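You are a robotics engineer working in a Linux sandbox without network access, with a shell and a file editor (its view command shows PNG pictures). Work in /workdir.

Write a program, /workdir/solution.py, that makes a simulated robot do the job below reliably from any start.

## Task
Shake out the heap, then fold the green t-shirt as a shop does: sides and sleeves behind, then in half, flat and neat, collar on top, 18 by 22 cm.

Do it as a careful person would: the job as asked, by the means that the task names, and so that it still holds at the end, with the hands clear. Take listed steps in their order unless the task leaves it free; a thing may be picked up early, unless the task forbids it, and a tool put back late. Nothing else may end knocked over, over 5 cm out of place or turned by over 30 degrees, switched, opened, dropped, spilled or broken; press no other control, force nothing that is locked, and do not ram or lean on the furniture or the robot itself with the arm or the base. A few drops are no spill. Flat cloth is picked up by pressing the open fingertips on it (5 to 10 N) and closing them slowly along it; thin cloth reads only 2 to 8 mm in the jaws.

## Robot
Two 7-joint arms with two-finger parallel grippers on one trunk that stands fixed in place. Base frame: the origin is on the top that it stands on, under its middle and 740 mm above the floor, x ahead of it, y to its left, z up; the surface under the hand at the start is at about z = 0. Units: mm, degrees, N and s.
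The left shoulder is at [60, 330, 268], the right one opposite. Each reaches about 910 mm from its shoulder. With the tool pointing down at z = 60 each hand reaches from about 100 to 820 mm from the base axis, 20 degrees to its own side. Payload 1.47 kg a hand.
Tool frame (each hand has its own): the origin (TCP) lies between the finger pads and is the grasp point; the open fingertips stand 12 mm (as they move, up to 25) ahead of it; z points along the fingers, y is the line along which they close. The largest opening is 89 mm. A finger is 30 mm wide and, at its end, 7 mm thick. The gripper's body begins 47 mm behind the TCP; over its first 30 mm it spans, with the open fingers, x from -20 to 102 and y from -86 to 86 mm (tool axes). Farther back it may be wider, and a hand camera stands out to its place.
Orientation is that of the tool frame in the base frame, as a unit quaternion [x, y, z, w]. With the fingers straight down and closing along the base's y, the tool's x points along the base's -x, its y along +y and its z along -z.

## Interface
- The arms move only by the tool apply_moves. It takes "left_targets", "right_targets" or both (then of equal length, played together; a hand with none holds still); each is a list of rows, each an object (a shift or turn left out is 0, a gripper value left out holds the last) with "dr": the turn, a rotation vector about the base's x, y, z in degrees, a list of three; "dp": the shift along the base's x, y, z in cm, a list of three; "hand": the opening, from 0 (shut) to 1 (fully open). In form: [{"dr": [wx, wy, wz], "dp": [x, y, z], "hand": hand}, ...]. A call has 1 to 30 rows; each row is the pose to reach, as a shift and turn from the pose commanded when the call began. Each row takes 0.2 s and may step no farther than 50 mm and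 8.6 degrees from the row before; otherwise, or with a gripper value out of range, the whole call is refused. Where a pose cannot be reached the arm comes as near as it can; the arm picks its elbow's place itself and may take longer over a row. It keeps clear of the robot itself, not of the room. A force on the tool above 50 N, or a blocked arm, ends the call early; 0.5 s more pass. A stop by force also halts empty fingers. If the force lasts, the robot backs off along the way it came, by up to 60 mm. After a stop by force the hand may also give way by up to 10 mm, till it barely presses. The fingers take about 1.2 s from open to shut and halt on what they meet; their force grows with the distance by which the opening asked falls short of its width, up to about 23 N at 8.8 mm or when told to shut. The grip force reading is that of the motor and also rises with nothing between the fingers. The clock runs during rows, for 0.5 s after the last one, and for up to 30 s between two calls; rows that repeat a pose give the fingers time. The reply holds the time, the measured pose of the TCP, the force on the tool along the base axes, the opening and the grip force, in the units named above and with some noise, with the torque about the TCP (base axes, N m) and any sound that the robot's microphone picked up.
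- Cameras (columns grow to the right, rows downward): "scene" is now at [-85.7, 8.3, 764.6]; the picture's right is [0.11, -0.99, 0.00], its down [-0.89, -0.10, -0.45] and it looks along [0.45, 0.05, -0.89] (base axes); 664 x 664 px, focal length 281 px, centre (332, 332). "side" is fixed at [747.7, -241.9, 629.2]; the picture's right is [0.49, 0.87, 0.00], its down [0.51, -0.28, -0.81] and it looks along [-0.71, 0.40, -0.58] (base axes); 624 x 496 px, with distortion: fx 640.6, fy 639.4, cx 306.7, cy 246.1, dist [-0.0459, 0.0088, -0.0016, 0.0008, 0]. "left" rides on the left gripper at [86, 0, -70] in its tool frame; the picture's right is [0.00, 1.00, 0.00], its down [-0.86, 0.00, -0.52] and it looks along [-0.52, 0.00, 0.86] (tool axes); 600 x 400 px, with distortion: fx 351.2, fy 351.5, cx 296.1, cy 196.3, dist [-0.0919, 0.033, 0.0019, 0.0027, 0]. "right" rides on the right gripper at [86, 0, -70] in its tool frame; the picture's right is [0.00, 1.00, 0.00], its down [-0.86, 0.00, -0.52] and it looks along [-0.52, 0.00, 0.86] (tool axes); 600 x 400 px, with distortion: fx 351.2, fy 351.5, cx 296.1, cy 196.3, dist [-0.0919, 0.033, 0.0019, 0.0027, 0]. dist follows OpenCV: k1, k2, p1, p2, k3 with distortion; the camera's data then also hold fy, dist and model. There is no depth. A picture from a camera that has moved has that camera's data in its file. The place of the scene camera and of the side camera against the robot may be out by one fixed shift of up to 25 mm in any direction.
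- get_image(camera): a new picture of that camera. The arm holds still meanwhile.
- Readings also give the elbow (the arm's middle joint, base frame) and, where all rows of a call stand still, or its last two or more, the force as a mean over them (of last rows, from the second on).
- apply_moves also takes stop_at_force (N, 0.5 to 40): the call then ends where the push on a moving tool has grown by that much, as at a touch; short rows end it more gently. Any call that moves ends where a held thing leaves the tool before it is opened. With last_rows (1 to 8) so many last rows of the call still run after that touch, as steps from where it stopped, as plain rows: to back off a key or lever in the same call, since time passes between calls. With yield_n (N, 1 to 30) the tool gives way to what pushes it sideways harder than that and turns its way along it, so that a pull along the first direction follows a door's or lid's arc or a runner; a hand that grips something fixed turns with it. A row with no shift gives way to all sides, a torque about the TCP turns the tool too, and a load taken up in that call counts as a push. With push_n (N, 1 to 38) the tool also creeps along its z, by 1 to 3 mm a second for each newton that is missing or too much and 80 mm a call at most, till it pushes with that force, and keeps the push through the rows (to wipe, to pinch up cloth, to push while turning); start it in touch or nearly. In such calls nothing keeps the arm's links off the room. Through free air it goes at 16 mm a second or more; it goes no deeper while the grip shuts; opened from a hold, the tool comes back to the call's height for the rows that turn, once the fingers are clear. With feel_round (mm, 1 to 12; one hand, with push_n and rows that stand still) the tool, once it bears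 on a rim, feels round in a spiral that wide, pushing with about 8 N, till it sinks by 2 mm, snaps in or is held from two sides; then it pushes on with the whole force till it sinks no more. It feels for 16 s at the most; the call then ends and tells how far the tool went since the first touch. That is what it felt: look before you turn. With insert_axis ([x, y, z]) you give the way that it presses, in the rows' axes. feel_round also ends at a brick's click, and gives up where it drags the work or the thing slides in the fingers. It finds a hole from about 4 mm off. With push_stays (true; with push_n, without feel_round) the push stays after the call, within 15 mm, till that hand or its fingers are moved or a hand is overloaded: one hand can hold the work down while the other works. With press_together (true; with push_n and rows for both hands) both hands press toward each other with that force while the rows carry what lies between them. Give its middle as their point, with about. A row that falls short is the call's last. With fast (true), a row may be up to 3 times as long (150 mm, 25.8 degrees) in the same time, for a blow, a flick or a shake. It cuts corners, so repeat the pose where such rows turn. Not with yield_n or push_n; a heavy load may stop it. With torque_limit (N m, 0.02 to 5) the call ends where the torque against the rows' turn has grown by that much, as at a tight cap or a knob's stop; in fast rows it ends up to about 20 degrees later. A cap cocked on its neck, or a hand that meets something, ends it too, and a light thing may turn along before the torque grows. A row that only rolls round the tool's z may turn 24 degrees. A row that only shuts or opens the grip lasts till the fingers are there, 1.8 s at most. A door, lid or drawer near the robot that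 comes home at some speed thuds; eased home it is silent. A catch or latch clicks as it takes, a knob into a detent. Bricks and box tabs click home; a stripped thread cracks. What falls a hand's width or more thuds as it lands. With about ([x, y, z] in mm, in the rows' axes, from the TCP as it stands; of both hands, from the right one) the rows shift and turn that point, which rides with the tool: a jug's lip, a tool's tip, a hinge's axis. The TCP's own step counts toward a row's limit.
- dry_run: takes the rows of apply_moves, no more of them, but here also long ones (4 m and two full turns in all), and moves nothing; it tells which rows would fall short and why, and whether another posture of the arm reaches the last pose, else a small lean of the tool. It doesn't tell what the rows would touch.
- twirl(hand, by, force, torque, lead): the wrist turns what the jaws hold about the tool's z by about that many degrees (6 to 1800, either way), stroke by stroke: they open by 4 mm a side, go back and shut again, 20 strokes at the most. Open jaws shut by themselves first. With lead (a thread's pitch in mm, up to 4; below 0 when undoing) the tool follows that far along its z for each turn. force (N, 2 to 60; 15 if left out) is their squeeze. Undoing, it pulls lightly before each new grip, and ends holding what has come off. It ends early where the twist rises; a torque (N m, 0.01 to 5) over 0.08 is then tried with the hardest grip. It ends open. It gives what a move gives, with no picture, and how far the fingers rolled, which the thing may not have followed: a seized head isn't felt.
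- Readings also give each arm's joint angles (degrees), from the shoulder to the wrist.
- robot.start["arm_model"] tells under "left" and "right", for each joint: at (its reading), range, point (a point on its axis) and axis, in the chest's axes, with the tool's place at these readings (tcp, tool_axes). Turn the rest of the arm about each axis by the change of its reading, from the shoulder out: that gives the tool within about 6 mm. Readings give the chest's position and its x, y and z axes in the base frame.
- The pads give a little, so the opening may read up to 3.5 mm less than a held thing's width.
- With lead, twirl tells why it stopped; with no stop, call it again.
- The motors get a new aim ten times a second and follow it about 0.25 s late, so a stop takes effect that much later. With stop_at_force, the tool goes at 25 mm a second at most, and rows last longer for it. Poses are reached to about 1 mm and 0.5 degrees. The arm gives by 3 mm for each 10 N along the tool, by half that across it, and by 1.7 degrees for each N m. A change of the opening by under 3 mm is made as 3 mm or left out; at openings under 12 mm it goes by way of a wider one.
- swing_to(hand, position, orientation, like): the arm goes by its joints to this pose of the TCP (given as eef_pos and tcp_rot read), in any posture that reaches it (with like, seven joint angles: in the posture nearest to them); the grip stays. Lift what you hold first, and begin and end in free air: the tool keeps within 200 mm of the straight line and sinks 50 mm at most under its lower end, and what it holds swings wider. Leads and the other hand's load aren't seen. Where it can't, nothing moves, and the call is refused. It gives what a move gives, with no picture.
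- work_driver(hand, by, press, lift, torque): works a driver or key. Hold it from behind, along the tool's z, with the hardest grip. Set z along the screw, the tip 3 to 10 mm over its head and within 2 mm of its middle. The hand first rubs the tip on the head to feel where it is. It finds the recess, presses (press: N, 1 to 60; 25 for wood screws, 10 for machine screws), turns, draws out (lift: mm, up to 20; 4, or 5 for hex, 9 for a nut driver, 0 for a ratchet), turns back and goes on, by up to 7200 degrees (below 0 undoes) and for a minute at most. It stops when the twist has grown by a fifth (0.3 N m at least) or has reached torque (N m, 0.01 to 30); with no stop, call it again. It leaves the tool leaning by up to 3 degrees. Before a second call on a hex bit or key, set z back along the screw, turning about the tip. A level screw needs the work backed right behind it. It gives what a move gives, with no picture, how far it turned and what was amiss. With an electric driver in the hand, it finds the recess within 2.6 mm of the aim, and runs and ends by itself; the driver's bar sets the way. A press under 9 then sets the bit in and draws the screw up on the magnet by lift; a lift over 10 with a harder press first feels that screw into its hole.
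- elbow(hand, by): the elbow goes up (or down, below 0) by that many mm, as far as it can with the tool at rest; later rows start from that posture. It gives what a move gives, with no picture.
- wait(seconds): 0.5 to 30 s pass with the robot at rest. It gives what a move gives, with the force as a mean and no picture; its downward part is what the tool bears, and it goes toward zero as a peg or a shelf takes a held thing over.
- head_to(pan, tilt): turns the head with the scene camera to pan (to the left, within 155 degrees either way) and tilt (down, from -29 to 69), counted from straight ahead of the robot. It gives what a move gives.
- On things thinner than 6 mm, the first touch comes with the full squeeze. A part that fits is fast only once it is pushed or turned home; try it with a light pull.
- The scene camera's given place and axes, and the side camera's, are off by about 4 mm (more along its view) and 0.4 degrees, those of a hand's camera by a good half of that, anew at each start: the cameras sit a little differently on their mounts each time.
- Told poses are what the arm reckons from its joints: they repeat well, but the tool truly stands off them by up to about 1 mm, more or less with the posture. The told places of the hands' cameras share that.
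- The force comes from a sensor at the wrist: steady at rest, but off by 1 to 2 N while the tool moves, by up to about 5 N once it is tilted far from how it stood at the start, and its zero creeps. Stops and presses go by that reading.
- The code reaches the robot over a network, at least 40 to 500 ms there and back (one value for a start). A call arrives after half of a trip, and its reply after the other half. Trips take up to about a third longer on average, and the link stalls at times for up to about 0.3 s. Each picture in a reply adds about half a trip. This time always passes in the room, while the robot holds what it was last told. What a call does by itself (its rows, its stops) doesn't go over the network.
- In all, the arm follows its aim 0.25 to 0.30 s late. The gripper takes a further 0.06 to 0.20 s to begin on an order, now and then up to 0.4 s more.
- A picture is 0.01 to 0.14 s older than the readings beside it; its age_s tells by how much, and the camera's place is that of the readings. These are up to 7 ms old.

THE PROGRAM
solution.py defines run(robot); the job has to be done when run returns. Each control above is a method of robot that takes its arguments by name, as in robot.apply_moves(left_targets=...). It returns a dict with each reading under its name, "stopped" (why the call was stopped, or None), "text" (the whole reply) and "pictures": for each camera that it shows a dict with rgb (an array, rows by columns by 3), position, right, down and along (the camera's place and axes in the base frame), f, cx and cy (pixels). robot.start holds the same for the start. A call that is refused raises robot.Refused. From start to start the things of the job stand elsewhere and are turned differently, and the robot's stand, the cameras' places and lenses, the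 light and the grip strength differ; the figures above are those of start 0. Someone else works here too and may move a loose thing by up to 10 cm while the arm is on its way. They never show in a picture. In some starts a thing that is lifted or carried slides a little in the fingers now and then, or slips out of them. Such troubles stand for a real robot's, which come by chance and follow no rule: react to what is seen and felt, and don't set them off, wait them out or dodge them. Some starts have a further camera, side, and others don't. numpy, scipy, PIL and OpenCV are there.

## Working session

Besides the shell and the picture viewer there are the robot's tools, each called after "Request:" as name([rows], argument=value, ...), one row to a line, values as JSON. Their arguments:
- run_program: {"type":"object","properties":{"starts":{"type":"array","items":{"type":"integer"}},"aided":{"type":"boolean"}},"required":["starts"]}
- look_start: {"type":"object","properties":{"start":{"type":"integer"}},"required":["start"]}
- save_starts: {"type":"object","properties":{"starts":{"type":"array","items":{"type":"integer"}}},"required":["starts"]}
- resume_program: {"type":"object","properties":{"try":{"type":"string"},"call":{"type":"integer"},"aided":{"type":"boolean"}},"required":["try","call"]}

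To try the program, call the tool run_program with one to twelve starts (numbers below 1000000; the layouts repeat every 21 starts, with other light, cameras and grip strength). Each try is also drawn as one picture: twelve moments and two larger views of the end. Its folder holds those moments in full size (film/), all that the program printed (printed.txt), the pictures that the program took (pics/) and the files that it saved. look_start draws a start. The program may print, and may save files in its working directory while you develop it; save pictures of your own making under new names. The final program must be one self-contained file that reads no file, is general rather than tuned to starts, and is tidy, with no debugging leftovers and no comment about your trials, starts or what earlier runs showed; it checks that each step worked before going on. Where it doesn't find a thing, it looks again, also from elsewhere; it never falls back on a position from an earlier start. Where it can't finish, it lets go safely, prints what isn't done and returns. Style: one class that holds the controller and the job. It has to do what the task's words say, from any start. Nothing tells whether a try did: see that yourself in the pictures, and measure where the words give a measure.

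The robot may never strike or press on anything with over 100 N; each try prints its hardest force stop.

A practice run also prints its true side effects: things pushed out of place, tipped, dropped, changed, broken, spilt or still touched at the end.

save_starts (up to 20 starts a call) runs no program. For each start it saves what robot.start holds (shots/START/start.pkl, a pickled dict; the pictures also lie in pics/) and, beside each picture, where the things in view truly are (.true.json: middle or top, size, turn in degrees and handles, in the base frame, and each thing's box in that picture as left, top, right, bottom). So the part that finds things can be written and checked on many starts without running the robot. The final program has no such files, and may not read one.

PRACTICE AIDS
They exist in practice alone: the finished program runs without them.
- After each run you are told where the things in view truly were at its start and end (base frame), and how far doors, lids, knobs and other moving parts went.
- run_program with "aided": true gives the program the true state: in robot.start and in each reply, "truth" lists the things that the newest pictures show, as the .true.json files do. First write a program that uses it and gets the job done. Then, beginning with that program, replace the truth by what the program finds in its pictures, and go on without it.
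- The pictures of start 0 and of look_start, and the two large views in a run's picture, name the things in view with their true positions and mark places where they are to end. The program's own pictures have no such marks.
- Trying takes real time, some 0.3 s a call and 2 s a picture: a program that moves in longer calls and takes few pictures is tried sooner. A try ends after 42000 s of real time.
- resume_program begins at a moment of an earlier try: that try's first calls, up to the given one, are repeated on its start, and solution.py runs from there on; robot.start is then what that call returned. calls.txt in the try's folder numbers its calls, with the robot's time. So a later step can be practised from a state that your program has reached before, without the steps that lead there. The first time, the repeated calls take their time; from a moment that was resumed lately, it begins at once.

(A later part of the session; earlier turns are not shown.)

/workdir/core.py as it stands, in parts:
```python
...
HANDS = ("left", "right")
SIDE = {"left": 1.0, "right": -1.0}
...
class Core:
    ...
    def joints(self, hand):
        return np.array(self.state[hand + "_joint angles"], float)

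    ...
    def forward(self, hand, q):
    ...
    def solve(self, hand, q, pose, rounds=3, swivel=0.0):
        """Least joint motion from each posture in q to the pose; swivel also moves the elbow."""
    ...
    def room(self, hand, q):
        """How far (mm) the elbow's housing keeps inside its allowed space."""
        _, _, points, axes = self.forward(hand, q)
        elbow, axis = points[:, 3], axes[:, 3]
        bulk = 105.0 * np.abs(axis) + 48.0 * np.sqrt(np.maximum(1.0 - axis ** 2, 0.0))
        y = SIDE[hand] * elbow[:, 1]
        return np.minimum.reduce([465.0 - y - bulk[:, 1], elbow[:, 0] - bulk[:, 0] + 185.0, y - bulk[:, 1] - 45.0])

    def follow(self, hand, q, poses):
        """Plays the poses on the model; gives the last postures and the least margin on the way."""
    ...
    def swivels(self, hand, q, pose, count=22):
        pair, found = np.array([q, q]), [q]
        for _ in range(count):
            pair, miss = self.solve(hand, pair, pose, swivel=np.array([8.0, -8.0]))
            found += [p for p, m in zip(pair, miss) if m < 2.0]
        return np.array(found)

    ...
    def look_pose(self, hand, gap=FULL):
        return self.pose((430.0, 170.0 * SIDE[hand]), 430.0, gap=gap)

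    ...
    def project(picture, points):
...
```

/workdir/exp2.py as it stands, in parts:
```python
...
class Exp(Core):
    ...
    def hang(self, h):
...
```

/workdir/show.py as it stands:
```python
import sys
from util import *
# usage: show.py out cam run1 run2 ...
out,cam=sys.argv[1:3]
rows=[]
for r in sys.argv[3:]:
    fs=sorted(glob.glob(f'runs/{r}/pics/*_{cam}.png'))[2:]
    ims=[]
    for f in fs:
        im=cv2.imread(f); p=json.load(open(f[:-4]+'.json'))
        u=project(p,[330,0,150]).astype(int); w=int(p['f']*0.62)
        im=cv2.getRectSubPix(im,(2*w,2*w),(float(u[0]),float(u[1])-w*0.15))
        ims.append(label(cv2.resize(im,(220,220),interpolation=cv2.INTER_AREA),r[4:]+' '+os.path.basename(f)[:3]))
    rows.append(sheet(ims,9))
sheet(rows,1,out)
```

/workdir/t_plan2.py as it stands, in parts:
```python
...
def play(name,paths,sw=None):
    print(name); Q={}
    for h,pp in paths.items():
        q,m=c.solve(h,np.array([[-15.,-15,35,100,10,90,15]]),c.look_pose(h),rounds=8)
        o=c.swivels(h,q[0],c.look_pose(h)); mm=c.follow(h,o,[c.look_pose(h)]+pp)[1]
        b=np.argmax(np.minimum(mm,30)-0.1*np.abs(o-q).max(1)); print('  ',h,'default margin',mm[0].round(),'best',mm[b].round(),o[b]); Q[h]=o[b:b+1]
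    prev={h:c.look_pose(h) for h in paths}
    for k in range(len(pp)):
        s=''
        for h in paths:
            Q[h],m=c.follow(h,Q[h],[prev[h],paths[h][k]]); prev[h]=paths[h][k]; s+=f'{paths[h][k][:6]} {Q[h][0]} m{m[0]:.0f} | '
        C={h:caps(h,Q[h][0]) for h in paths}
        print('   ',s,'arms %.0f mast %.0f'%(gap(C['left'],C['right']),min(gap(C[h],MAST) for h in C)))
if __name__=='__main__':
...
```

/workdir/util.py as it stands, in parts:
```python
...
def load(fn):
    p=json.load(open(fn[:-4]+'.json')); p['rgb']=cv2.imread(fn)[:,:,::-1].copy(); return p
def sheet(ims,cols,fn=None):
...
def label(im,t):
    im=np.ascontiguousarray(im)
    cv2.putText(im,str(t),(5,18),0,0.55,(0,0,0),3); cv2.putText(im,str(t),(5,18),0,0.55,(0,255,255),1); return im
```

```bash
cd /workdir && ls v && ls runs/006_start13 runs/006_start13/pics runs/006_start13/film && cat runs/006_start13/printed.txt | cut -c1-260 | head -80; python3 show.py v/s006.png scene 006_start0 006_start1 006_start7 006_start8 006_start13 006_start14
```

```text
a.png
b.png
runs/006_start13:
calls.txt
film
film.png
pics
printed.txt
solution.py

runs/006_start13/film:
00_0s.png
01_9s.png
02_18s.png
03_23s.png
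04_28s.png
05_42s.png
06_43s.png
07_50s.png
08_56s.png
09_65s.png
10_68s.png
11_72s.png

runs/006_start13/pics:
000_left.json
000_left.png
000_right.json
000_right.png
000_scene.json
000_scene.png
000_side.json
000_side.png
004_left.json
004_left.png
005_right.json
005_right.png
006_scene.json
006_scene.png
010_left.json
010_left.png
014_scene.json
014_scene.png
016_scene.json
016_scene.png
018_scene.json
018_scene.png
019_right.json
019_right.png
023_right.json
023_right.png
030_scene.json
030_scene.png
032_scene.json
032_scene.png
034_scene.json
034_scene.png
035_left.json
035_left.png
040_left.json
040_left.png
044_scene.json
044_scene.png
048_scene.json
048_scene.png
049_side.json
049_side.png
051_scene.json
051_scene.png
  [swing_to] real 9 t 4.2   l [430, 170, 430, 0, 0, 0] F[-0.1, 0.1, -0.2] w88.7 el[52, 299, 564] r [346, -183, 312, 180, 0, 0] F[0.0, 0.0, -0.2] w88.7 el[-36, -370, 547]
  [swing_to] real 9 t 8.5   l [430, 170, 430, 0, 0, 0] F[-0.3, 0.1, -0.2] w88.7 el[52, 299, 564] r [430, -170, 430, 0, 0, 0] F[0.0, 0.1, -0.3] w88.7 el[52, -300, 564]
   truth left {'own_corners': [[390.0, 24.0, 2.0], [350.0, 107.0, 2.0], [317.0, 130.0, 1.0], [380.0, -43.0, 1.0]], 'neck': [223.0, 41.0, 2.0], 'lies_open': 0.21, 'top_z': 73.0}
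   truth right {'own_corners': [[390.0, 24.0, 2.0], [350.0, 107.0, 2.0], [317.0, 130.0, 1.0], [380.0, -43.0, 1.0]], 'neck': [223.0, 41.0, 2.0], 'lies_open': 0.21, 'top_z': 73.0}
   truth scene {'own_corners': [[390.0, 24.0, 2.0], [350.0, 107.0, 2.0], [317.0, 130.0, 1.0], [380.0, -43.0, 1.0]], 'neck': [223.0, 41.0, 2.0], 'lies_open': 0.21, 'top_z': 73.0}
  [apply_moves] real 3 t 10.4   l [430, 170, 430, 0, 0, 0] F[-0.2, 0.1, -0.1] w88.7 el[52, 299, 564] r [440, -290, 331, 0, 0, 0] F[-0.1, -0.1, 0.5] w88.7 el[15, -291, 560]
  [apply_moves] real 3 t 12.2   l [316, 130, 60, -85, 0, 0] F[-0.6, 0.4, 0.0] w49.6 el[27, 306, 563] r [439, -290, 330, 0, 0, 0] F[0.1, -0.1, -0.2] w88.7 el[14, -291, 560]
  [apply_moves] real 12 t 13.3   l [317, 130, 8, -85, 0, 0] F[-0.3, 0.1, 0.3] w49.6 el[90, 298, 562] r [439, -290, 330, 0, 0, 0] F[0.2, -0.1, -0.1] w88.7 el[14, -291, 560]
   truth left {'own_corners': [[390.0, 24.0, 2.0], [348.0, 105.0, 1.0], [316.0, 129.0, 1.0], [380.0, -43.0, 1.0]], 'neck': [223.0, 41.0, 2.0], 'lies_open': 0.2, 'top_z': 72.0}
  [apply_moves] real 95 t 17.5   l [318, 129, 2, -85, 0, 0] F[-0.9, 0.0, 6.0] w4.0 el[98, 298, 562] r [439, -290, 330, 0, 0, 0] F[0.1, -0.1, -0.1] w88.7 el[14, -291, 560]
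  [apply_moves] real 64 t 20.2   l [319, -79, 590, 0, -5, 35] F[-0.3, 0.4, 0.1] w3.7 el[31, 299, 563] r [439, -290, 330, 0, 0, 0] F[0.0, -0.1, 0.0] w88.7 el[14, -291, 560]
   truth scene {'own_corners': [[350.0, -49.0, 150.0], [294.0, -34.0, 320.0], [321.0, -71.0, 601.0], [349.0, -149.0, 171.0]], 'neck': [312.0, -70.0, 382.0], 'lies_open': 0.11, 'top_z': 617.0}
  [apply_moves] real 49 t 23.2   l [319, -79, 590, 0, -5, 35] F[-0.6, 0.1, -0.1] w3.7 el[29, 298, 562] r [439, -290, 330, 0, 0, 0] F[0.0, -0.2, -0.1] w88.7 el[14, -291, 560]
   truth scene {'own_corners': [[321.0, -57.0, 141.0], [285.0, -36.0, 311.0], [321.0, -72.0, 600.0], [354.0, -126.0, 162.0]], 'neck': [302.0, -70.0, 377.0], 'lies_open': 0.1, 'top_z': 615.0}
  [apply_moves] real 87 t 27.4   l [299, 241, 90, 0, 15, 0] F[-0.4, -0.4, 0.0] w3.7 el[4, 301, 559] r [440, -290, 330, 0, 0, 0] F[0.1, -0.1, -0.1] w88.7 el[14, -291, 560]
   truth scene {'own_corners': [[287.0, -129.0, 2.0], [297.0, 119.0, 1.0], [306.0, 241.0, 100.0], [342.0, -151.0, 8.0]], 'neck': [260.0, 81.0, 9.0], 'lies_open': 0.29, 'top_z': 116.0}
   truth right {'own_corners': [[287.0, -129.0, 2.0], [297.0, 119.0, 1.0], [306.0, 241.0, 100.0], [342.0, -151.0, 8.0]], 'neck': [260.0, 81.0, 9.0], 'lies_open': 0.29, 'top_z': 116.0}
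tail [ 358. -154.] [-0.22259788  0.97491035] -77.13833495266877
   prepare right -516 -> 58 [-27. -21.  27. 115.   9.  84.  -3.]
  [swing_to] real 25 t 29.1   l [299, 241, 90, 0, 15, 0] F[-0.6, -0.5, 0.0] w3.7 el[4, 301, 559] r [440, -290, 330, 0, 0, 0] F[-0.1, 0.1, 0.0] w88.7 el[15, -283, 558]
  [apply_moves] real 32 t 30.8   l [299, 241, 90, 0, 15, 0] F[-0.5, -0.6, 0.1] w3.7 el[4, 301, 559] r [353, -132, 61, -77, 0, 0] F[-0.1, -0.2, -0.4] w49.6 el[13, -231, 545]
  [apply_moves] real 25 t 32.0   l [299, 241, 90, 0, 15, 0] F[-0.3, -0.4, 0.1] w3.7 el[4, 301, 559] r [353, -132, 1, -77, 0, 0] F[-0.3, -0.3, 1.8] w49.6 el[73, -224, 546]
   truth right {'own_corners': [[287.0, -129.0, 2.0], [297.0, 119.0, 1.0], [306.0, 241.0, 100.0], [340.0, -152.0, 5.0]], 'neck': [260.0, 80.0, 9.0], 'lies_open': 0.29, 'top_z': 116.0}
  [apply_moves] real 84 t 35.0   l [299, 241, 90, 0, 15, 0] F[-0.4, -0.6, 0.2] w3.7 el[4, 301, 559] r [353, -132, 3, -77, 0, 0] F[-1.2, -0.1, 7.2] w4.0 el[73, -225, 546]
  [apply_moves] real 50 t 37.3   l [299, 241, 90, 0, 15, 0] F[-0.2, -0.5, 0.1] w60.1 el[5, 301, 559] r [353, -132, 40, -77, 0, 0] F[-0.3, -0.1, -0.2] w4.0 el[41, -242, 552]
  [apply_moves] real 42 t 39.6   l [449, 301, 329, 0, 0, 0] F[-0.1, 0.1, 0.2] w88.7 el[24, 308, 563] r [353, -132, 40, -77, 0, 0] F[-0.3, 0.0, -0.2] w4.0 el[41, -242, 552]
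  [apply_moves] real 56 t 42.3   l [449, 300, 329, 0, 0, 0] F[-0.3, -0.2, -0.2] w88.7 el[25, 308, 563] r [320, 80, 590, 0, -5, -35] F[1.1, 0.2, -1.0] w4.0 el[30, -297, 562]
   truth scene {'own_corners': [[297.0, 146.0, 291.0], [362.0, 114.0, 136.0], [247.0, 60.0, 154.0], [338.0, 77.0, 594.0]], 'neck': [359.0, 35.0, 378.0], 'lies_open': 0.12, 'top_z': 608.0}
  [apply_moves] real 52 t 45.3   l [449, 300, 329, 0, 0, 0] F[-0.3, 0.0, -0.1] w88.7 el[25, 308, 563] r [320, 80, 590, 0, -5, -35] F[1.1, 0.2, -0.9] w4.0 el[31, -296, 562]
   truth scene {'own_corners': [[340.0, 105.0, 289.0], [341.0, 46.0, 132.0], [226.0, 95.0, 156.0], [338.0, 77.0, 594.0]], 'neck': [324.0, 13.0, 371.0], 'lies_open': 0.11, 'top_z': 608.0}
  [apply_moves] real 82 t 49.5   l [449, 300, 329, 0, 0, 0] F[-0.3, 0.1, -0.2] w88.7 el[24, 308, 563] r [300, -240, 91, 0, 15, 0] F[-0.4, -0.3, -0.2] w4.0 el[3, -297, 558]
   truth scene {'own_corners': [[334.0, 4.0, 14.0], [342.0, 120.0, 2.0], [197.0, 116.0, 8.0], [320.0, -241.0, 89.0]], 'neck': [229.0, -91.0, 2.0], 'lies_open': 0.34, 'top_z': 116.0}
   truth left {'own_corners': [[334.0, 4.0, 14.0], [342.0, 120.0, 2.0], [197.0, 116.0, 8.0], [320.0, -241.0, 89.0]], 'neck': [229.0, -91.0, 2.0], 'lies_open': 0.34, 'top_z': 116.0}
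tail [180. 130.] [ 0.58970076 -0.80762183] -53.86422406227733
   prepare left -19 -> -11 [ -8. -17.  10. 113.   3.  83.   2.]
  [swing_to] real 47 t 52.1   l [450, 300, 330, 0, 0, 0] F[0.0, 0.3, -0.1] w88.7 el[26, 317, 563] r [300, -240, 91, 0, 15, 0] F[-0.5, -0.2, -0.2] w4.0 el[3, -297, 558]
  [apply_moves] real 65 t 54.6   l [194, 112, 60, -54, 0, 0] F[-0.2, 0.0, -0.1] w49.6 el[-57, 369, 539] r [300, -240, 91, 0, 15, 0] F[-0.5, -0.3, -0.1] w4.0 el[3, -297, 558]
  [apply_moves] real 36 t 55.8   l [194, 111, 2, -54, 0, 0] F[-0.6, -0.1, 3.0] w49.6 el[13, 318, 562] r [300, -240, 91, 0, 15, 0] F[-0.5, -0.3, -0.2] w4.0 el[3, -297, 558]
   truth left {'own_corners': [[334.0, 4.0, 14.0], [342.0, 120.0, 2.0], [196.0, 115.0, 7.0], [319.0, -240.0, 89.0]], 'neck': [228.0, -91.0, 2.0], 'lies_open': 0.34, 'top_z': 116.0}
  [apply_moves] real 174 t 61.8   l [195, 110, 3, -54, 0, 0] F[0.6, 1.2, 7.5] w6.5 el[10, 320, 561] r [300, -240, 91, 0, 15, 0] F[-0.4, -0.2, 0.0] w4.0 el[3, -297, 558]
apart 368.13353100025455
   prepare left -12 -> -10 [ 24. -16.  43. 171.  29.  23. -14.]
  [apply_moves] real 93 t 65.2   l [379, 184, 450, -54, 0, 0] F[-0.4, 0.3, -0.7] w4.0 el[18, 331, 563] r [380, -184, 450, 0, 0, 0] F[-0.1, -0.1, -0.2] w4.0 el[9, -298, 560]
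   truth scene {'own_corners': [[364.0, -137.0, 149.0], [411.0, 167.0, 178.0], [381.0, 183.0, 464.0], [399.0, -184.0, 454.0]], 'neck': [357.0, -13.0, 324.0], 'lies_open': 0.17, 'top_z': 472.0}
  [apply_moves] real 24 t 66.4   l [379, 196, 449, -54, 0, 0] F[-0.3, -0.3, -0.4] w4.0 el[14, 332, 562] r [380, -196, 450, 0, 0, 0] F[-0.2, 0.1, 0.1] w4.0 el[5, -298, 559]
  [apply_moves] real 20 t 67.3   l [380, 208, 450, -54, 0, 0] F[-0.4, -0.4, -0.3] w4.0 el[11, 334, 562] r [379, -208, 450, 0, 0, 0] F[-0.1, 0.6, 0.0] w4.0 el[2, -299, 558]
  [apply_moves] real 20 t 68.2   l [379, 219, 450, -54, 0, 0] F[-0.4, -1.9, -0.3] w4.0 el[7, 335, 561] r [380, -220, 450, 0, 0, 0] F[0.0, 2.2, 0.0] w4.0 el[0, -299, 558]
   truth scene {'own_corners': [[372.0, -137.0, 171.0], [385.0, 161.0, 188.0], [380.0, 219.0, 465.0], [398.0, -220.0, 453.0]], 'neck': [350.0, -7.0, 368.0], 'lies_open': 0.15, 'top_z': 472.0}
   truth side {'own_corners': [[369.0, -136.0, 171.0], [387.0, 161.0, 187.0], [380.0, 219.0, 465.0], [398.0, -220.0, 453.0]], 'neck': [349.0, -7.0, 367.0], 'lies_open': 0.15, 'top_z': 472.0}
  [apply_moves] real 60 t 71.6   l [259, 219, 100, -54, 25, 0] F[-0.6, -2.4, -0.1] w4.0 el[25, 333, 564] r [259, -220, 100, 0, 25, 0] F[-0.8, 2.0, 0.0] w4.0 el[14, -300, 560]
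   truth scene {'own_corners': [[422.0, -156.0, 2.0], [422.0, 153.0, 5.0], [266.0, 219.0, 112.0], [278.0, -220.0, 95.0]], 'neck': [224.0, -11.0, 22.0], 'lies_open': 0.46, 'top_z': 127.0}
```

View /workdir/v/s006.png

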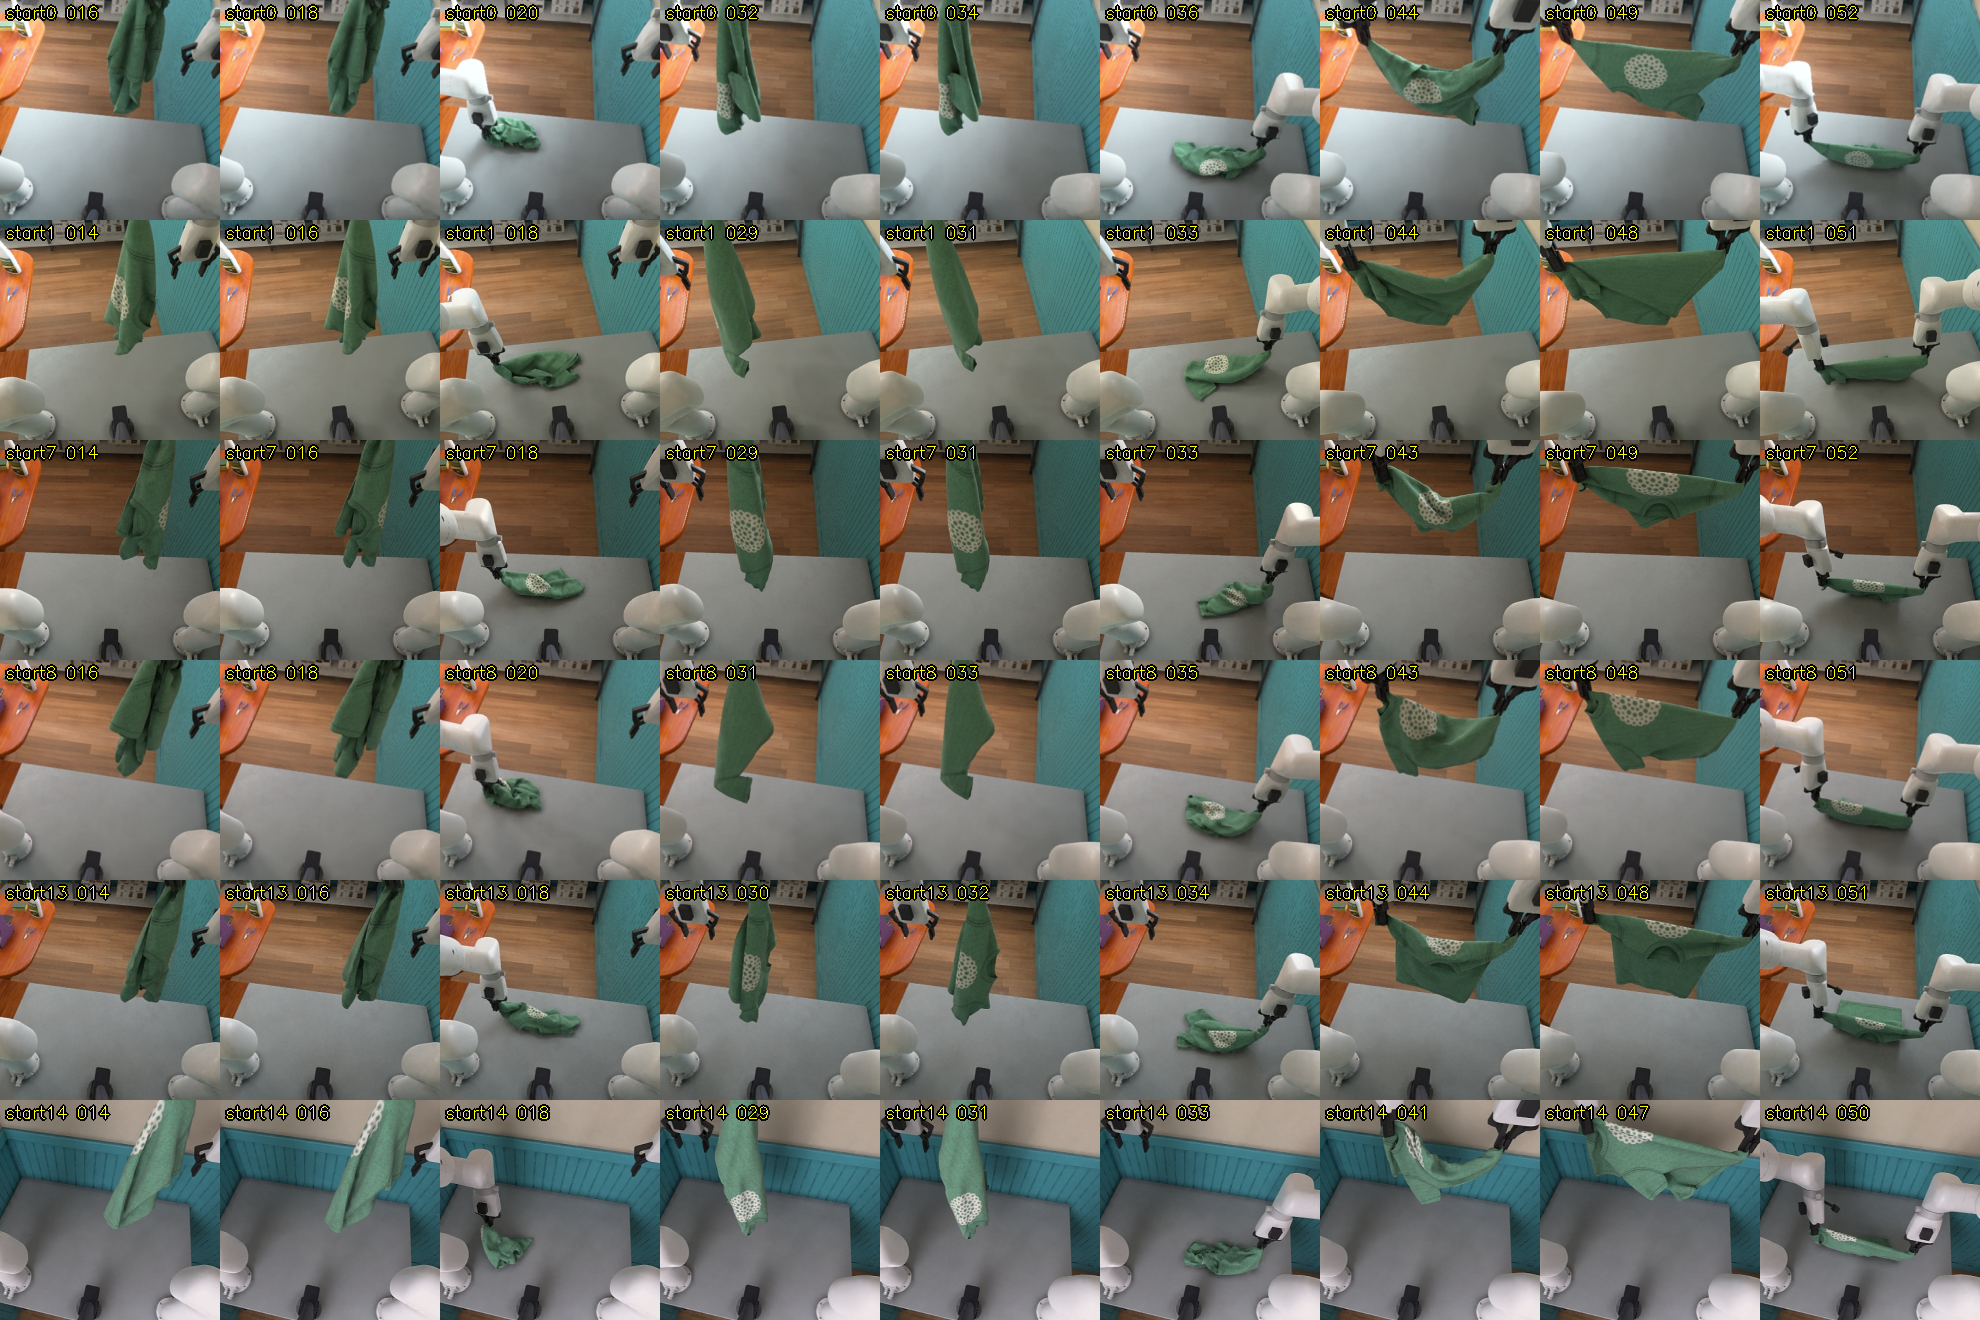

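View /workdir/start0/pics/000_scene.png

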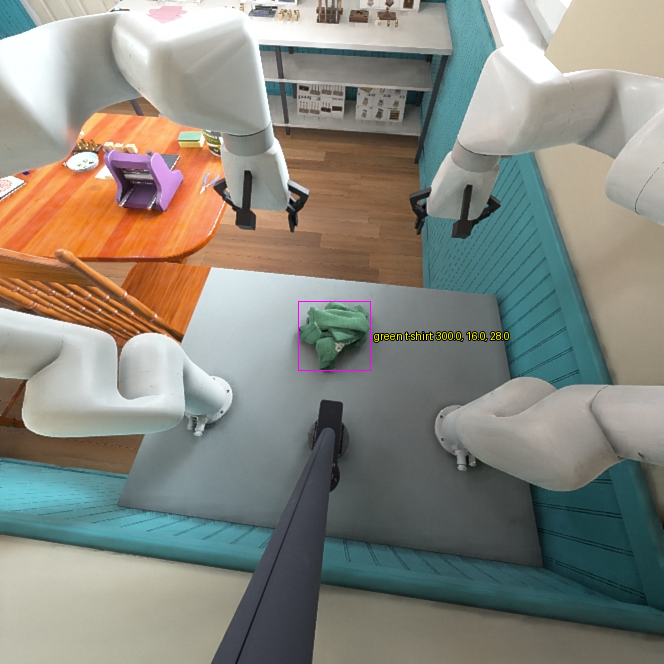

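```bash
cd /workdir && python3 - <<'E'
import pickle,numpy as np
from core import *
from util import *
np.set_printoptions(precision=1,suppress=True,linewidth=200)
class R: pass
r=R(); r.start=pickle.load(open('shots/0/start.pkl','rb')); c=Core(r)
print(c.arm['left']['range'].T, c.arm['right']['range'].T)
q=np.zeros((1,7)); 
for h in HANDS:
    t,Rm,p,a=c.forward(h,c.joints(h)[None]); print(t,p[0],a[0])
# rectified hang views
ims=[]
for run,k,x in (('006_start0','049',385),('006_start1','048',385),('006_start7','049',385),('006_start8','048',385),('006_start13','048',385),('006_start14','047',385)):
    p=load(f'runs/{run}/pics/{k}_scene.png')
    Z,Y=np.meshgrid(np.arange(520,0,-1.3),np.arange(330,-330,-1.3),indexing='ij')
    uv=project(p,np.dstack([np.full_like(Z,x),Y,Z])).astype(np.float32)
    ims.append(label(cv2.remap(np.ascontiguousarray(p['rgb'][:,:,::-1]),uv[...,0],uv[...,1],cv2.INTER_CUBIC),run))
sheet(ims,3,'v/hang.png')
E
for s in 0 1 7 8 14; do grep truth runs/006_start$s/printed.txt | tail -2 | head -1 | cut -c1-200; done
```

```text
[[-175. -116. -175.   -3. -175.  -95. -175.]
 [ 175.  118.  175.  181.  175.  178.  175.]] [[-175. -116. -175.   -3. -175.  -95. -175.]
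 [ 175.  118.  175.  181.  175.  178.  175.]]
[[356.6 161.6 354.3]] [[ 60.1 329.9 268.2]
 [ 60.1 329.9 268.2]
 [ -1.8 465.1 520.7]
 [ 36.3 437.9 544.6]
 [301.  214.2 600.9]
 [301.  214.2 600.9]
 [356.5 162.1 504.1]] [[ 0.   0.  -1. ]
 [ 0.9  0.4  0. ]
 [ 0.2 -0.5 -0.9]
 [ 0.7  0.7 -0.2]
 [-0.7  0.7  0.1]
 [ 0.7  0.7 -0. ]
 [-0.   0.   1. ]]
[[ 419.1 -196.1  316.9]] [[  60.1 -330.1  268.2]
 [  60.1 -330.1  268.2]
 [ -18.  -385.7  545.2]
 [  28.1 -367.   561.8]
 [ 350.2 -227.2  563.8]
 [ 350.2 -227.2  563.8]
 [ 419.3 -195.9  466.7]] [[ 0.   0.   1. ]
 [-0.6  0.8  0. ]
 [-0.3 -0.2  0.9]
 [-0.4  0.9  0.1]
 [ 0.9  0.4 -0.2]
 [-0.4  0.9 -0. ]
 [-0.  -0.  -1. ]]
   truth side {'own_corners': [[399.0, -215.0, 442.0], [368.0, -56.0, 263.0], [388.0, 240.0, 463.0], [320.0, -173.0, 235.0]], 'neck': [365.0, 69.0, 284.0], 'lies_open': 0.15, 'top_z': 471.0}
   truth side {'own_corners': [[328.0, -95.0, 283.0], [393.0, -218.0, 449.0], [377.0, -53.0, 206.0], [356.0, 215.0, 381.0]], 'neck': [365.0, 167.0, 329.0], 'lies_open': 0.16, 'top_z': 478.0}
   truth side {'own_corners': [[360.0, -197.0, 439.0], [402.0, 49.0, 279.0], [390.0, 217.0, 420.0], [396.0, -208.0, 453.0]], 'neck': [374.0, -6.0, 348.0], 'lies_open': 0.17, 'top_z': 473.0}
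   truth side {'own_corners': [[397.0, -202.0, 296.0], [393.0, -183.0, 352.0], [370.0, 121.0, 274.0], [342.0, 100.0, 226.0]], 'neck': [380.0, 197.0, 464.0], 'lies_open': 0.18, 'top_z': 475.0}
   truth side {'own_corners': [[405.0, -200.0, 460.0], [422.0, -108.0, 250.0], [428.0, 204.0, 292.0], [360.0, 1.0, 265.0]], 'neck': [387.0, 190.0, 427.0], 'lies_open': 0.18, 'top_z': 480.0}
```

View /workdir/v/hang.png

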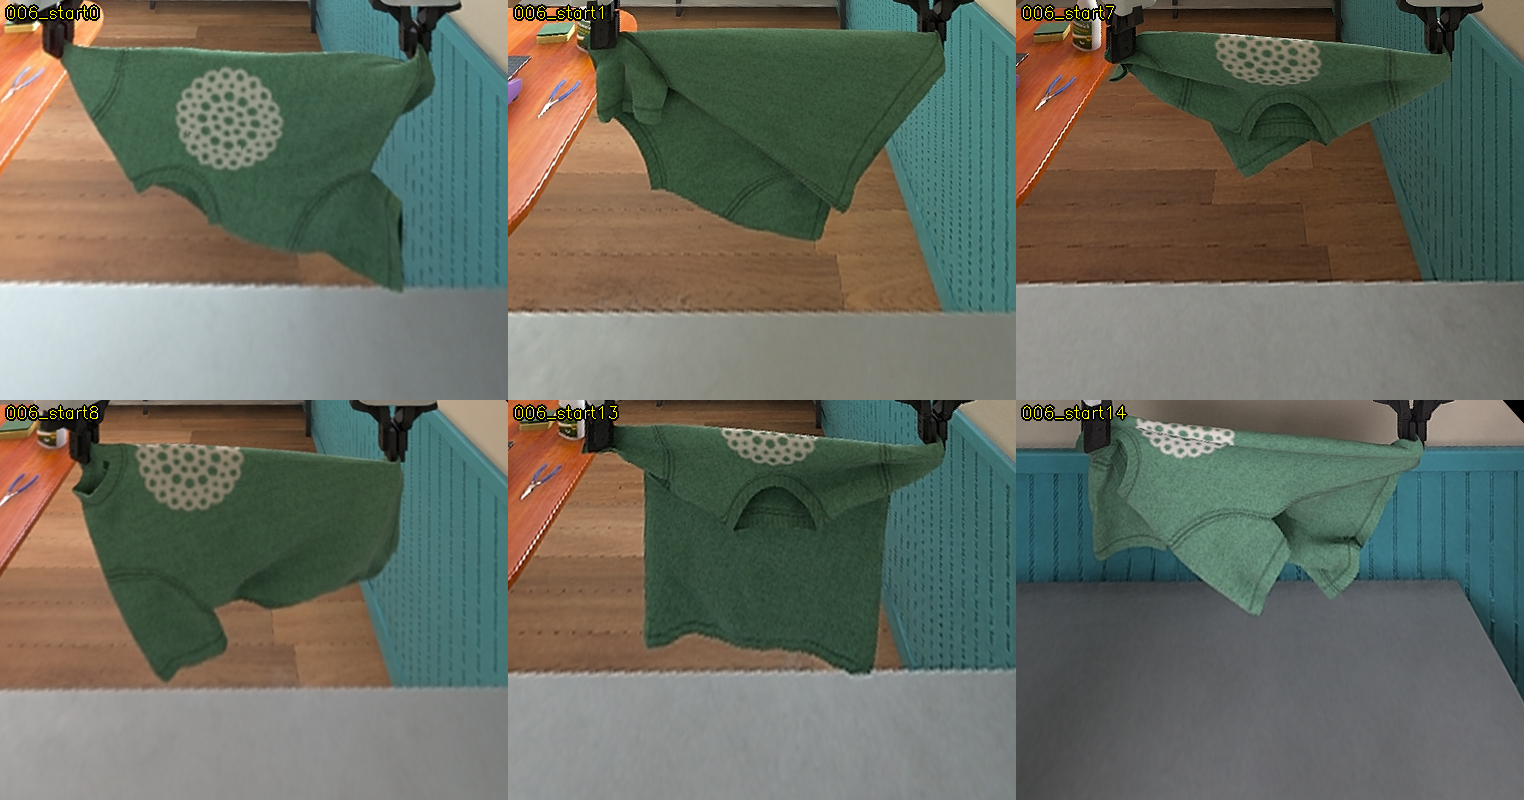

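```bash
cd /workdir && cat > opt.py <<'E'
import pickle,numpy as np,time,sys
from core import *
np.set_printoptions(precision=0,suppress=True,linewidth=220)
class R: pass
r=R(); r.start=pickle.load(open('shots/0/start.pkl','rb')); c=Core(r); P=c.pose
T=np.linspace(0,1,7)[:,None]
def balls(h,q):
    # (n,k,3) centres, (k,) radii
    t,Rm,p,a=c.forward(h,q); z=Rm[:,:,2]; x=Rm[:,:,0]; y=Rm[:,:,1]
    ax=a[:,4]*np.sign((a[:,4]*(p[:,4]-p[:,3])).sum(1))[:,None]
    segs=[(p[:,1]-[0,0,268],p[:,1],55),(p[:,1],p[:,3],52),(p[:,3]-55*a[:,3],p[:,3]+55*a[:,3],50),(p[:,4]-340*ax,p[:,4],46),(p[:,4],t-247*z,48),(t-247*z,t-85*z,42),(t-70*z,t-70*z+82*x,22),(t-45*z-45*y,t-45*z+45*y,20)]
    C=np.concatenate([A[:,None]+(B-A)[:,None]*T[None] for A,B,_ in segs],1)
    return C,np.repeat([s[2] for s in segs],len(T))
MC=np.array([[0,0,40.],[20,0,90]]+[[-15-65*f,0,100+680*f] for f in np.linspace(0,1,16)]+[[-80,0,780]]); MR=np.array([58,45]+[25]*16+[60])
def gap(A,B): return (np.linalg.norm(A[0][:,None]-B[0][None],axis=2)-A[1][:,None]-B[1][None]).min()
def trace(h,q,poses,steps):
    Q=[];M=[]
    for a,b,n in zip(poses[:-1],poses[1:],steps):
        for k in range(1,n+1):
            q,miss=c.solve(h,q,a+(b-a)*k/n,rounds=2); Q.append(q); 
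            lim=c.arm[h]['range']; jm=np.minimum(q-lim[:,0],lim[:,1]-q).min(1)
            M.append(np.minimum.reduce([c.room(h,q),60-15*miss,jm*5]))
    return np.array(Q),np.array(M)
def evaluate(paths,verbose=False):
    H=list(paths); n=len(paths[H[0]])
    steps=[max(1,int(np.ceil(max(max(np.linalg.norm((paths[h][k+1]-paths[h][k])[:3])/60,abs((paths[h][k+1]-paths[h][k])[3])/25,np.linalg.norm((paths[h][k+1]-paths[h][k])[4:6])/12) for h in H)))) for k in range(n-1)]
    out={}
    for h in H:
        q,m=c.solve(h,np.array([[-15.,-15,35,100,10,90,15]]),c.look_pose(h),rounds=8)
        q,_=c.follow(h,q,[c.look_pose(h),paths[h][0]])
        o=c.swivels(h,q[0],paths[h][0],count=14)
        Q,M=trace(h,o,paths[h],steps); M=np.minimum(M,c.room(h,o)[None])
        C,Rr=balls(h,Q.reshape(-1,7)); mg=(np.linalg.norm(C[:,7:,None]-MC[None,None],axis=3)-Rr[None,7:,None]-MR).min((1,2)).reshape(M.shape)
        M=np.minimum(M,mg); s=M.min(0); b=np.argmax(np.minimum(s,40)-0.05*np.abs(o-q).max(1))
        out[h]=(Q[:,b],M[:,b],C.reshape(M.shape+C.shape[1:])[:,b],Rr,o[b],int((s>0).sum()),s[0])
    G=np.array([gap((out['left'][2][k],out['left'][3]),(out['right'][2][k],out['right'][3])) for k in range(sum(steps))])
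    if verbose:
        e=np.cumsum(steps)
        for h in H: print('  ',h,'start',out[h][4],'good swivels',out[h][5],'default',round(out[h][6]))
        for k in range(n-1):
            sl=slice(e[k]-steps[k],e[k])
            print('   ',*[f'{paths[h][k+1][:6]} {out[h][0][e[k]-1]} m{out[h][1][sl].min():.0f} |' for h in H],'arms %.0f'%G[sl].min())
    return out['left'][1].min(),out['right'][1].min(),G.min()
def search(make,x0,iters=120,sig=8,cost=None,lo=-40,hi=40):
    rng=np.random.default_rng(0); x=np.array(x0,float)
    def f(x):
        m=np.array(evaluate(make(x))); return np.minimum(m,25).sum()+2*min(m.min(),25)-0.05*np.abs(x).sum()-(cost(x) if cost else 0)
    b=f(x)
    for i in range(iters):
        y=np.clip(x+rng.normal(0,sig,len(x))*(rng.random(len(x))<0.35),lo,hi).round(); v=f(y)
        if v>b: x,b=y,v
    print('best',x,b); evaluate(make(x),True); return x
E
cat > t_lay.py <<'E'
from opt import *
xc=320; D=140
def lay(turn):
    def make(x):
        out={}
        for i,h in enumerate(HANDS):
            s=SIDE[h]; v=x[6*i:6*i+6]; y0=-90*s
            def at(cx,cy,z,a,lean): 
                d=np.radians(90+a); return P((cx+s*D*np.cos(d),cy+s*D*np.sin(d)),z,y0+a,lean)
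            out[h]=[at(380,0,150,0,(0,0)),at(380,0,0,0,(0,0)),at(380,0,470,0,(0,0)),at(370,-130,470,turn/2,v[0:2]),at(xc,-280,450,turn,v[2:4]),at(xc,165,8,turn,v[4:6])]
        return out
    return make
t=time.time()
if sys.argv[1]=='1': search(lay(-90),[0,15,0,35,0,15, 15,10,25,20,0,10],iters=250)
else: search(lay(90),[0,20,0,35,0,-5, 5,0,10,0,0,10],iters=250)
print(time.time()-t)
E
(OMP_NUM_THREADS=1 python3 t_lay.py 1 > /tmp/l1.txt &  OMP_NUM_THREADS=1 python3 t_lay.py 3 > /tmp/l3.txt; wait); cat /tmp/l1.txt /tmp/l3.txt
```

```text
best [-12.  25.  -1.  40.  -1.   2.  26.   3.  40.   2.  35. -26.] 114.35
   left start [ 12. -16.  18. 142.   6.  53. -64.] good swivels 6 default 19
   right start [ 12. -16.  18. 142.   6.  53. -64.] good swivels 3 default -26
    [380. 140.   0. -90.   0.   0.] [ 10.   7.  19. 149.  -6.  24. -55.] m30 | [ 380. -140.    0.   90.    0.    0.] [ 10.   7.  19. 149.  -6.  24. -55.] m30 | arms 72
    [380. 140. 470. -90.   0.   0.] [  6. -13.  19.  84.   4. 107. -64.] m29 | [ 380. -140.  470.   90.    0.    0.] [  6. -13.  19.  84.   4. 107. -64.] m29 | arms 72
    [ 469.  -31.  470. -135.  -12.   25.] [  13.   -5.   21.   88.   16.   73. -102.] m30 | [ 271. -229.  470.   45.   26.    3.] [ -2. -15.  16.  86.   9. 134. -28.] m30 | arms 65
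    [ 460. -280.  450. -180.   -1.   40.] [  32.   33.   32.   51.    5.   66. -126.] m30 | [ 180. -280.  450.    0.   40.    2.] [-13. -26.  15. 102.   7. 143.   3.] m30 | arms 55
    [ 460.  165.    8. -180.   -1.    2.] [   2.   14.   19.  138.   -7.   27. -154.] m27 | [180. 165.   8.   0.  35. -26.] [ 11.  42.  52. 127.  27.  26.  30.] m27 | arms 56
47.85602879524231
best [  7.   0.   7.  36.  12. -14.  -4.   0.   3.  10.   1.  -1.] 120.25
   left start [ 12. -16.  18. 142.   6.  53. -64.] good swivels 4 default -20
   right start [  6. -16.  23. 142.   8.  54. -66.] good swivels 8 default 25
    [380. 140.   0. -90.   0.   0.] [ 10.   7.  19. 149.  -6.  24. -55.] m30 | [ 380. -140.    0.   90.    0.    0.] [  4.   8.  25. 149.  -8.  24. -53.] m37 | arms 72
    [380. 140. 470. -90.   0.   0.] [  6. -13.  19.  84.   4. 107. -64.] m29 | [ 380. -140.  470.   90.    0.    0.] [ -1. -13.  25.  84.   6. 108. -65.] m37 | arms 72
    [271. -31. 470. -45.   7.   0.] [ 14.   2.  43.  69.   5. 113.  14.] m30 | [ 469. -229.  470.  135.   -4.    0.] [  -2.   -7.   15.   80.    1.  102. -122.] m34 | arms 48
    [ 180. -280.  450.    0.    7.   36.] [24.  4. 52. 88. 14. 56. 70.] m30 | [ 460. -280.  450.  180.    3.   10.] [  -0.   -3.   13.   79.   -9.  109. -170.] m27 | arms 31
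    [180. 165.   8.   0.  12. -14.] [  9. -14.  48. 164.  17.  45.  40.] m29 | [460. 165.   8. 180.   1.  -1.] [  33.   48.   24.   83.  -21.   53. -118.] m29 | arms 60
48.508394956588745
```

```bash
cd /workdir && cat > t_lay.py <<'E'
from opt import *
xc=320; D=140
def lay(turn):
    def make(x):
        out={}
        for i,h in enumerate(HANDS):
            s=SIDE[h]; v=x[6*i:6*i+6].copy(); y0=-90*s
            v[0]=np.clip(v[0],-25,25); v[2]=np.clip(v[2],-25,25); v[4]=np.clip(v[4],-12,12); v[5]=np.clip(v[5],-15,25)
            far=(s*turn<0)
            def at(cx,cy,z,a,lean,lag=1): 
                d=np.radians(90+a); return P((cx+s*D*np.cos(d),cy+s*D*np.sin(d)),z,y0+a*lag,lean)
            out[h]=[at(380,0,470,0,(0,0)),at(380,-130,470,turn/2,v[0:2]),at(xc+15,-275,445,turn,v[2:4],0.85 if far else 1),at(xc,165,8,turn,v[4:6],0.95 if far else 1)]
        return out
    return make
t=time.time()
if sys.argv[1]=='1': search(lay(-90),[-10,25,0,40,0,5, 20,10,25,20,10,-10],iters=400)
else: search(lay(90),[7,0,7,36,12,-14, 0,0,3,10,0,0],iters=400)
print(time.time()-t)
E
(OMP_NUM_THREADS=1 python3 t_lay.py 1 > /tmp/l1.txt &  OMP_NUM_THREADS=1 python3 t_lay.py 3 > /tmp/l3.txt; wait); cat /tmp/l1.txt /tmp/l3.txt
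cat > t_fold.py <<'E'
from opt import *
def near(x):
    out={}
    for i,(h,y,l,xx) in enumerate((('left',150,140,180),('right',-125,222,98))):
        v=x[7*i:7*i+7]; s=SIDE[h]; yaw=-90*s; c2=230; r=l-90; v[0]=np.clip(v[0],-15,15)
        out[h]=[P((380,y),300,yaw),P((xx,y),45,yaw,(0,v[0])),P((xx,y),0,yaw,(0,v[0])),P((c2-l+10,y),30,yaw,v[1:3]),P((c2-90,y),0.7*r+10,yaw,v[3:5]),P((c2-90+r,y),8,yaw,(20,v[6]/3))]
    return out
def far(x):
    out={}
    for i,(h,y,l) in enumerate((('left',150,140),('right',-125,222))):
        v=x[4*i:4*i+4]; s=SIDE[h]; yaw=-90*s; c2=315; r=l-90
        out[h]=[P((380,y),300,yaw),P((230+l,y),0,yaw),P((c2+l,y),30,yaw),P((c2+90,y),0.7*r+10,yaw,(-5,v[0])),P((c2+90-r,y),8,yaw,(-15,v[1]))]
    return out
def half(x):
    out={}; xc=315
    for i,(h,l,yaw) in enumerate((('left',68,0),('right',-68,180))):
        v=x[6*i:6*i+6]; a=np.clip(v[0],-12,12)
        out[h]=[P((xc+l*1.5,-120 if h=='left' else -250),200,yaw,(a,0)),P((xc+l,-245),45,yaw,(a,0)),P((xc+l,-245),0,yaw,(a,0)),P((xc+l,-45),130,yaw,v[1:3]),P((xc+l,155),15,yaw,(np.clip(v[3],-15,15),np.clip(v[4],0,25)))]
    return out
if sys.argv[1]=='a':
    search(near,[-5,20,-10,15,0,0,0, 8,30,10,20,0,0,0],iters=250); search(far,[0]*8,iters=30)
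else: search(half,[12,12,10,12,10,0, 5,0,0,-5,5,0],iters=400)
E
(OMP_NUM_THREADS=1 python3 t_fold.py a > /tmp/l1.txt &  OMP_NUM_THREADS=1 python3 t_fold.py b > /tmp/l3.txt; wait); cat /tmp/l1.txt /tmp/l3.txt
```

```text
best [ 1. 12.  0. 39. -4. -1. 25. 22. 25. 24. 12.  2.] 116.65
   left start [  8. -12.  18.  84.   4. 107. -63.] good swivels 11 default 15
   right start [ 14. -12.  13.  84.   3. 107. -62.] good swivels 3 default -30
    [ 479.  -31.  470. -135.    1.   12.] [ 21.  25.  27.  43.  -2. 107. -91.] m34 | [ 281. -229.  470.   45.   25.   22.] [ 11.  -7.  19.  80.  -7. 139. -20.] m28 | arms 46
    [ 475. -275.  445. -166.    0.   39.] [  32.   39.   36.   43.    0.   70. -112.] m34 | [ 195. -275.  445.    0.   25.   24.] [  4. -29.  20. 103.  -6. 136.  15.] m28 | arms 45
    [ 460.  165.    8. -176.   -4.   -1.] [  -2.   14.   24.  140.  -19.   25. -138.] m34 | [180. 165.   8.   0.  12.   2.] [ 28.  40.  48. 112. -24.  48.  88.] m28 | arms 28
55.19922590255737
best [ 6.  1. -0. 25. 12. -7.  3. -3.  1.  0.  2.  0.] 122.0
   left start [  8. -12.  18.  84.   4. 107. -63.] good swivels 6 default 6
   right start [ -4. -14.  27.  84.   7. 108. -66.] good swivels 11 default 32
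    [281. -31. 470. -45.   6.   1.] [ 16.   2.  40.  70.   5. 111.  13.] m34 | [ 479. -229.  470.  135.    3.   -3.] [  -6.    3.   18.   68.    3.  111. -122.] m32 | arms 53
    [ 195. -275.  445.    0.   -0.   25.] [37. 15. 48. 73. -8. 72. 82.] m34 | [ 475. -275.  445.  166.    1.    0.] [  -9.   -4.   15.   81.    1.  104. -160.] m32 | arms 26
    [180. 165.   8.   0.  12.  -7.] [ 18. -18.  37. 169.  24.  42.  32.] m26 | [460. 165.   8. 176.   2.   0.] [  31.   51.   28.   81.  -24.   56. -112.] m32 | arms 58
54.75253891944885
best [-15.  16.  -8.  11. -10.   7.  -5.  15.  21.   3.  26.   4.  -2.  -1.] -11.843373243297574
   left start [ 12. -23.  15. 123.   6.  79. -66.] good swivels 1 default -16
   right start [ 18. -20.  13. 120.   4.  79. -61.] good swivels 0 default -48
    [180. 150.  45. -90.   0. -15.] [ 25. -27.  43. 166.  15.  50. -39.] m7 | [  98. -125.   45.   90.    0.   15.] [ 39. -30.  48. 165.  24.  54. -27.] m-12 | arms 53
    [180. 150.   0. -90.   0. -15.] [ 18. -15.  50. 167.   9.  36. -33.] m19 | [  98. -125.    0.   90.    0.   15.] [ 32. -17.  56. 167.  20.  40. -22.] m15 | arms 62
    [100. 150.  30. -90.  16.  -8.] [ 35. -29.  35. 171.  34.  54. -51.] m16 | [  18. -125.   30.   90.   21.    3.] [ 53. -31.  35. 174.  51.  52. -46.] m-12 | arms 66
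    [140. 150.  45. -90.  11. -10.] [ 30. -29.  35. 168.  26.  55. -49.] m16 | [ 140. -125.  102.   90.   26.    4.] [ 32. -25.  18. 157.  25.  70. -57.] m-11 | arms 57
    [190. 150.   8. -90.  20.  -2.] [ 19.  -9.  26. 164.  25.  43. -67.] m19 | [ 272. -125.    8.   90.   20.   -0.] [ 22.   4.  14. 149.  16.  44. -67.] m15 | arms 69
best [  0. -15.   0.   2.  -1.   3.   6.  -6.] 123.35
   left start [ -0. -24.  24. 122.  10.  80. -70.] good swivels 7 default 35
   right start [  0. -22.  27. 120.  10.  80. -67.] good swivels 6 default 37
    [370. 150.   0. -90.   0.   0.] [ -3.   6.  32. 152.  -8.  23. -54.] m41 | [ 452. -125.    0.   90.    0.    0.] [ -1.  19.  28. 134. -17.  30. -50.] m41 | arms 68
    [455. 150.  30. -90.   0.   0.] [ -5.  12.  29. 136. -11.  34. -58.] m35 | [ 537. -125.   30.   90.    0.    0.] [ -2.  26.  26. 116. -17.  41. -55.] m37 | arms 94
    [405. 150.  45. -90.  -5.   0.] [ -4.  -1.  33. 150.  -4.  27. -58.] m38 | [ 405. -125.  102.   90.   -5.   -1.] [ -5.  -9.  37. 145.   6.  38. -63.] m37 | arms 78
    [355. 150.   8. -90. -15. -15.] [  0.   3.  39. 153. -49.  32.  -7.] m41 | [ 273. -125.    8.   90.  -15.    3.] [ -3. -17.  62. 171.   3.  12. -35.] m40 | arms 69
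best [ 10.   4. -19.  10.  -2.  -7.  13.  -3. -13.   2.  -1.   6.] -61.115356578740204
   left start [ 11.  38.  54.  80. -21.  82.  64.] good swivels 2 default 1
   right start [  15.  -53.    5.  157.    7.   88. -164.] good swivels 0 default -71
    [ 383. -245.   45.    0.   10.    0.] [ 34.  62.  44.  62. -31.  74.  72.] m13 | [ 247. -245.   45.  180.   12.    0.] [  15.  -27.    7.  170.   10.   48. -167.] m-29 | arms 25
    [ 383. -245.    0.    0.   10.    0.] [ 34.  65.  43.  63. -32.  69.  72.] m6 | [ 247. -245.    0.  180.   12.    0.] [  15.  -15.    7.  171.   11.   35. -168.] m-29 | arms 25
    [383. -45. 130.   0.   4. -19.] [ 16.  33.  48.  95. -29.  84.  71.] m35 | [247. -45. 130. 180.  -3. -13.] [  33.  -31.   23.  160.   27.   40. -146.] m-29 | arms 34
    [383. 155.  15.   0.  10.   0.] [-29.  15.  54. 141. -12.  40.  35.] m6 | [247. 155.  15. 180.   2.   0.] [ 33.  32.  37. 115. -25.  42. -95.] m-29 | arms 25
```

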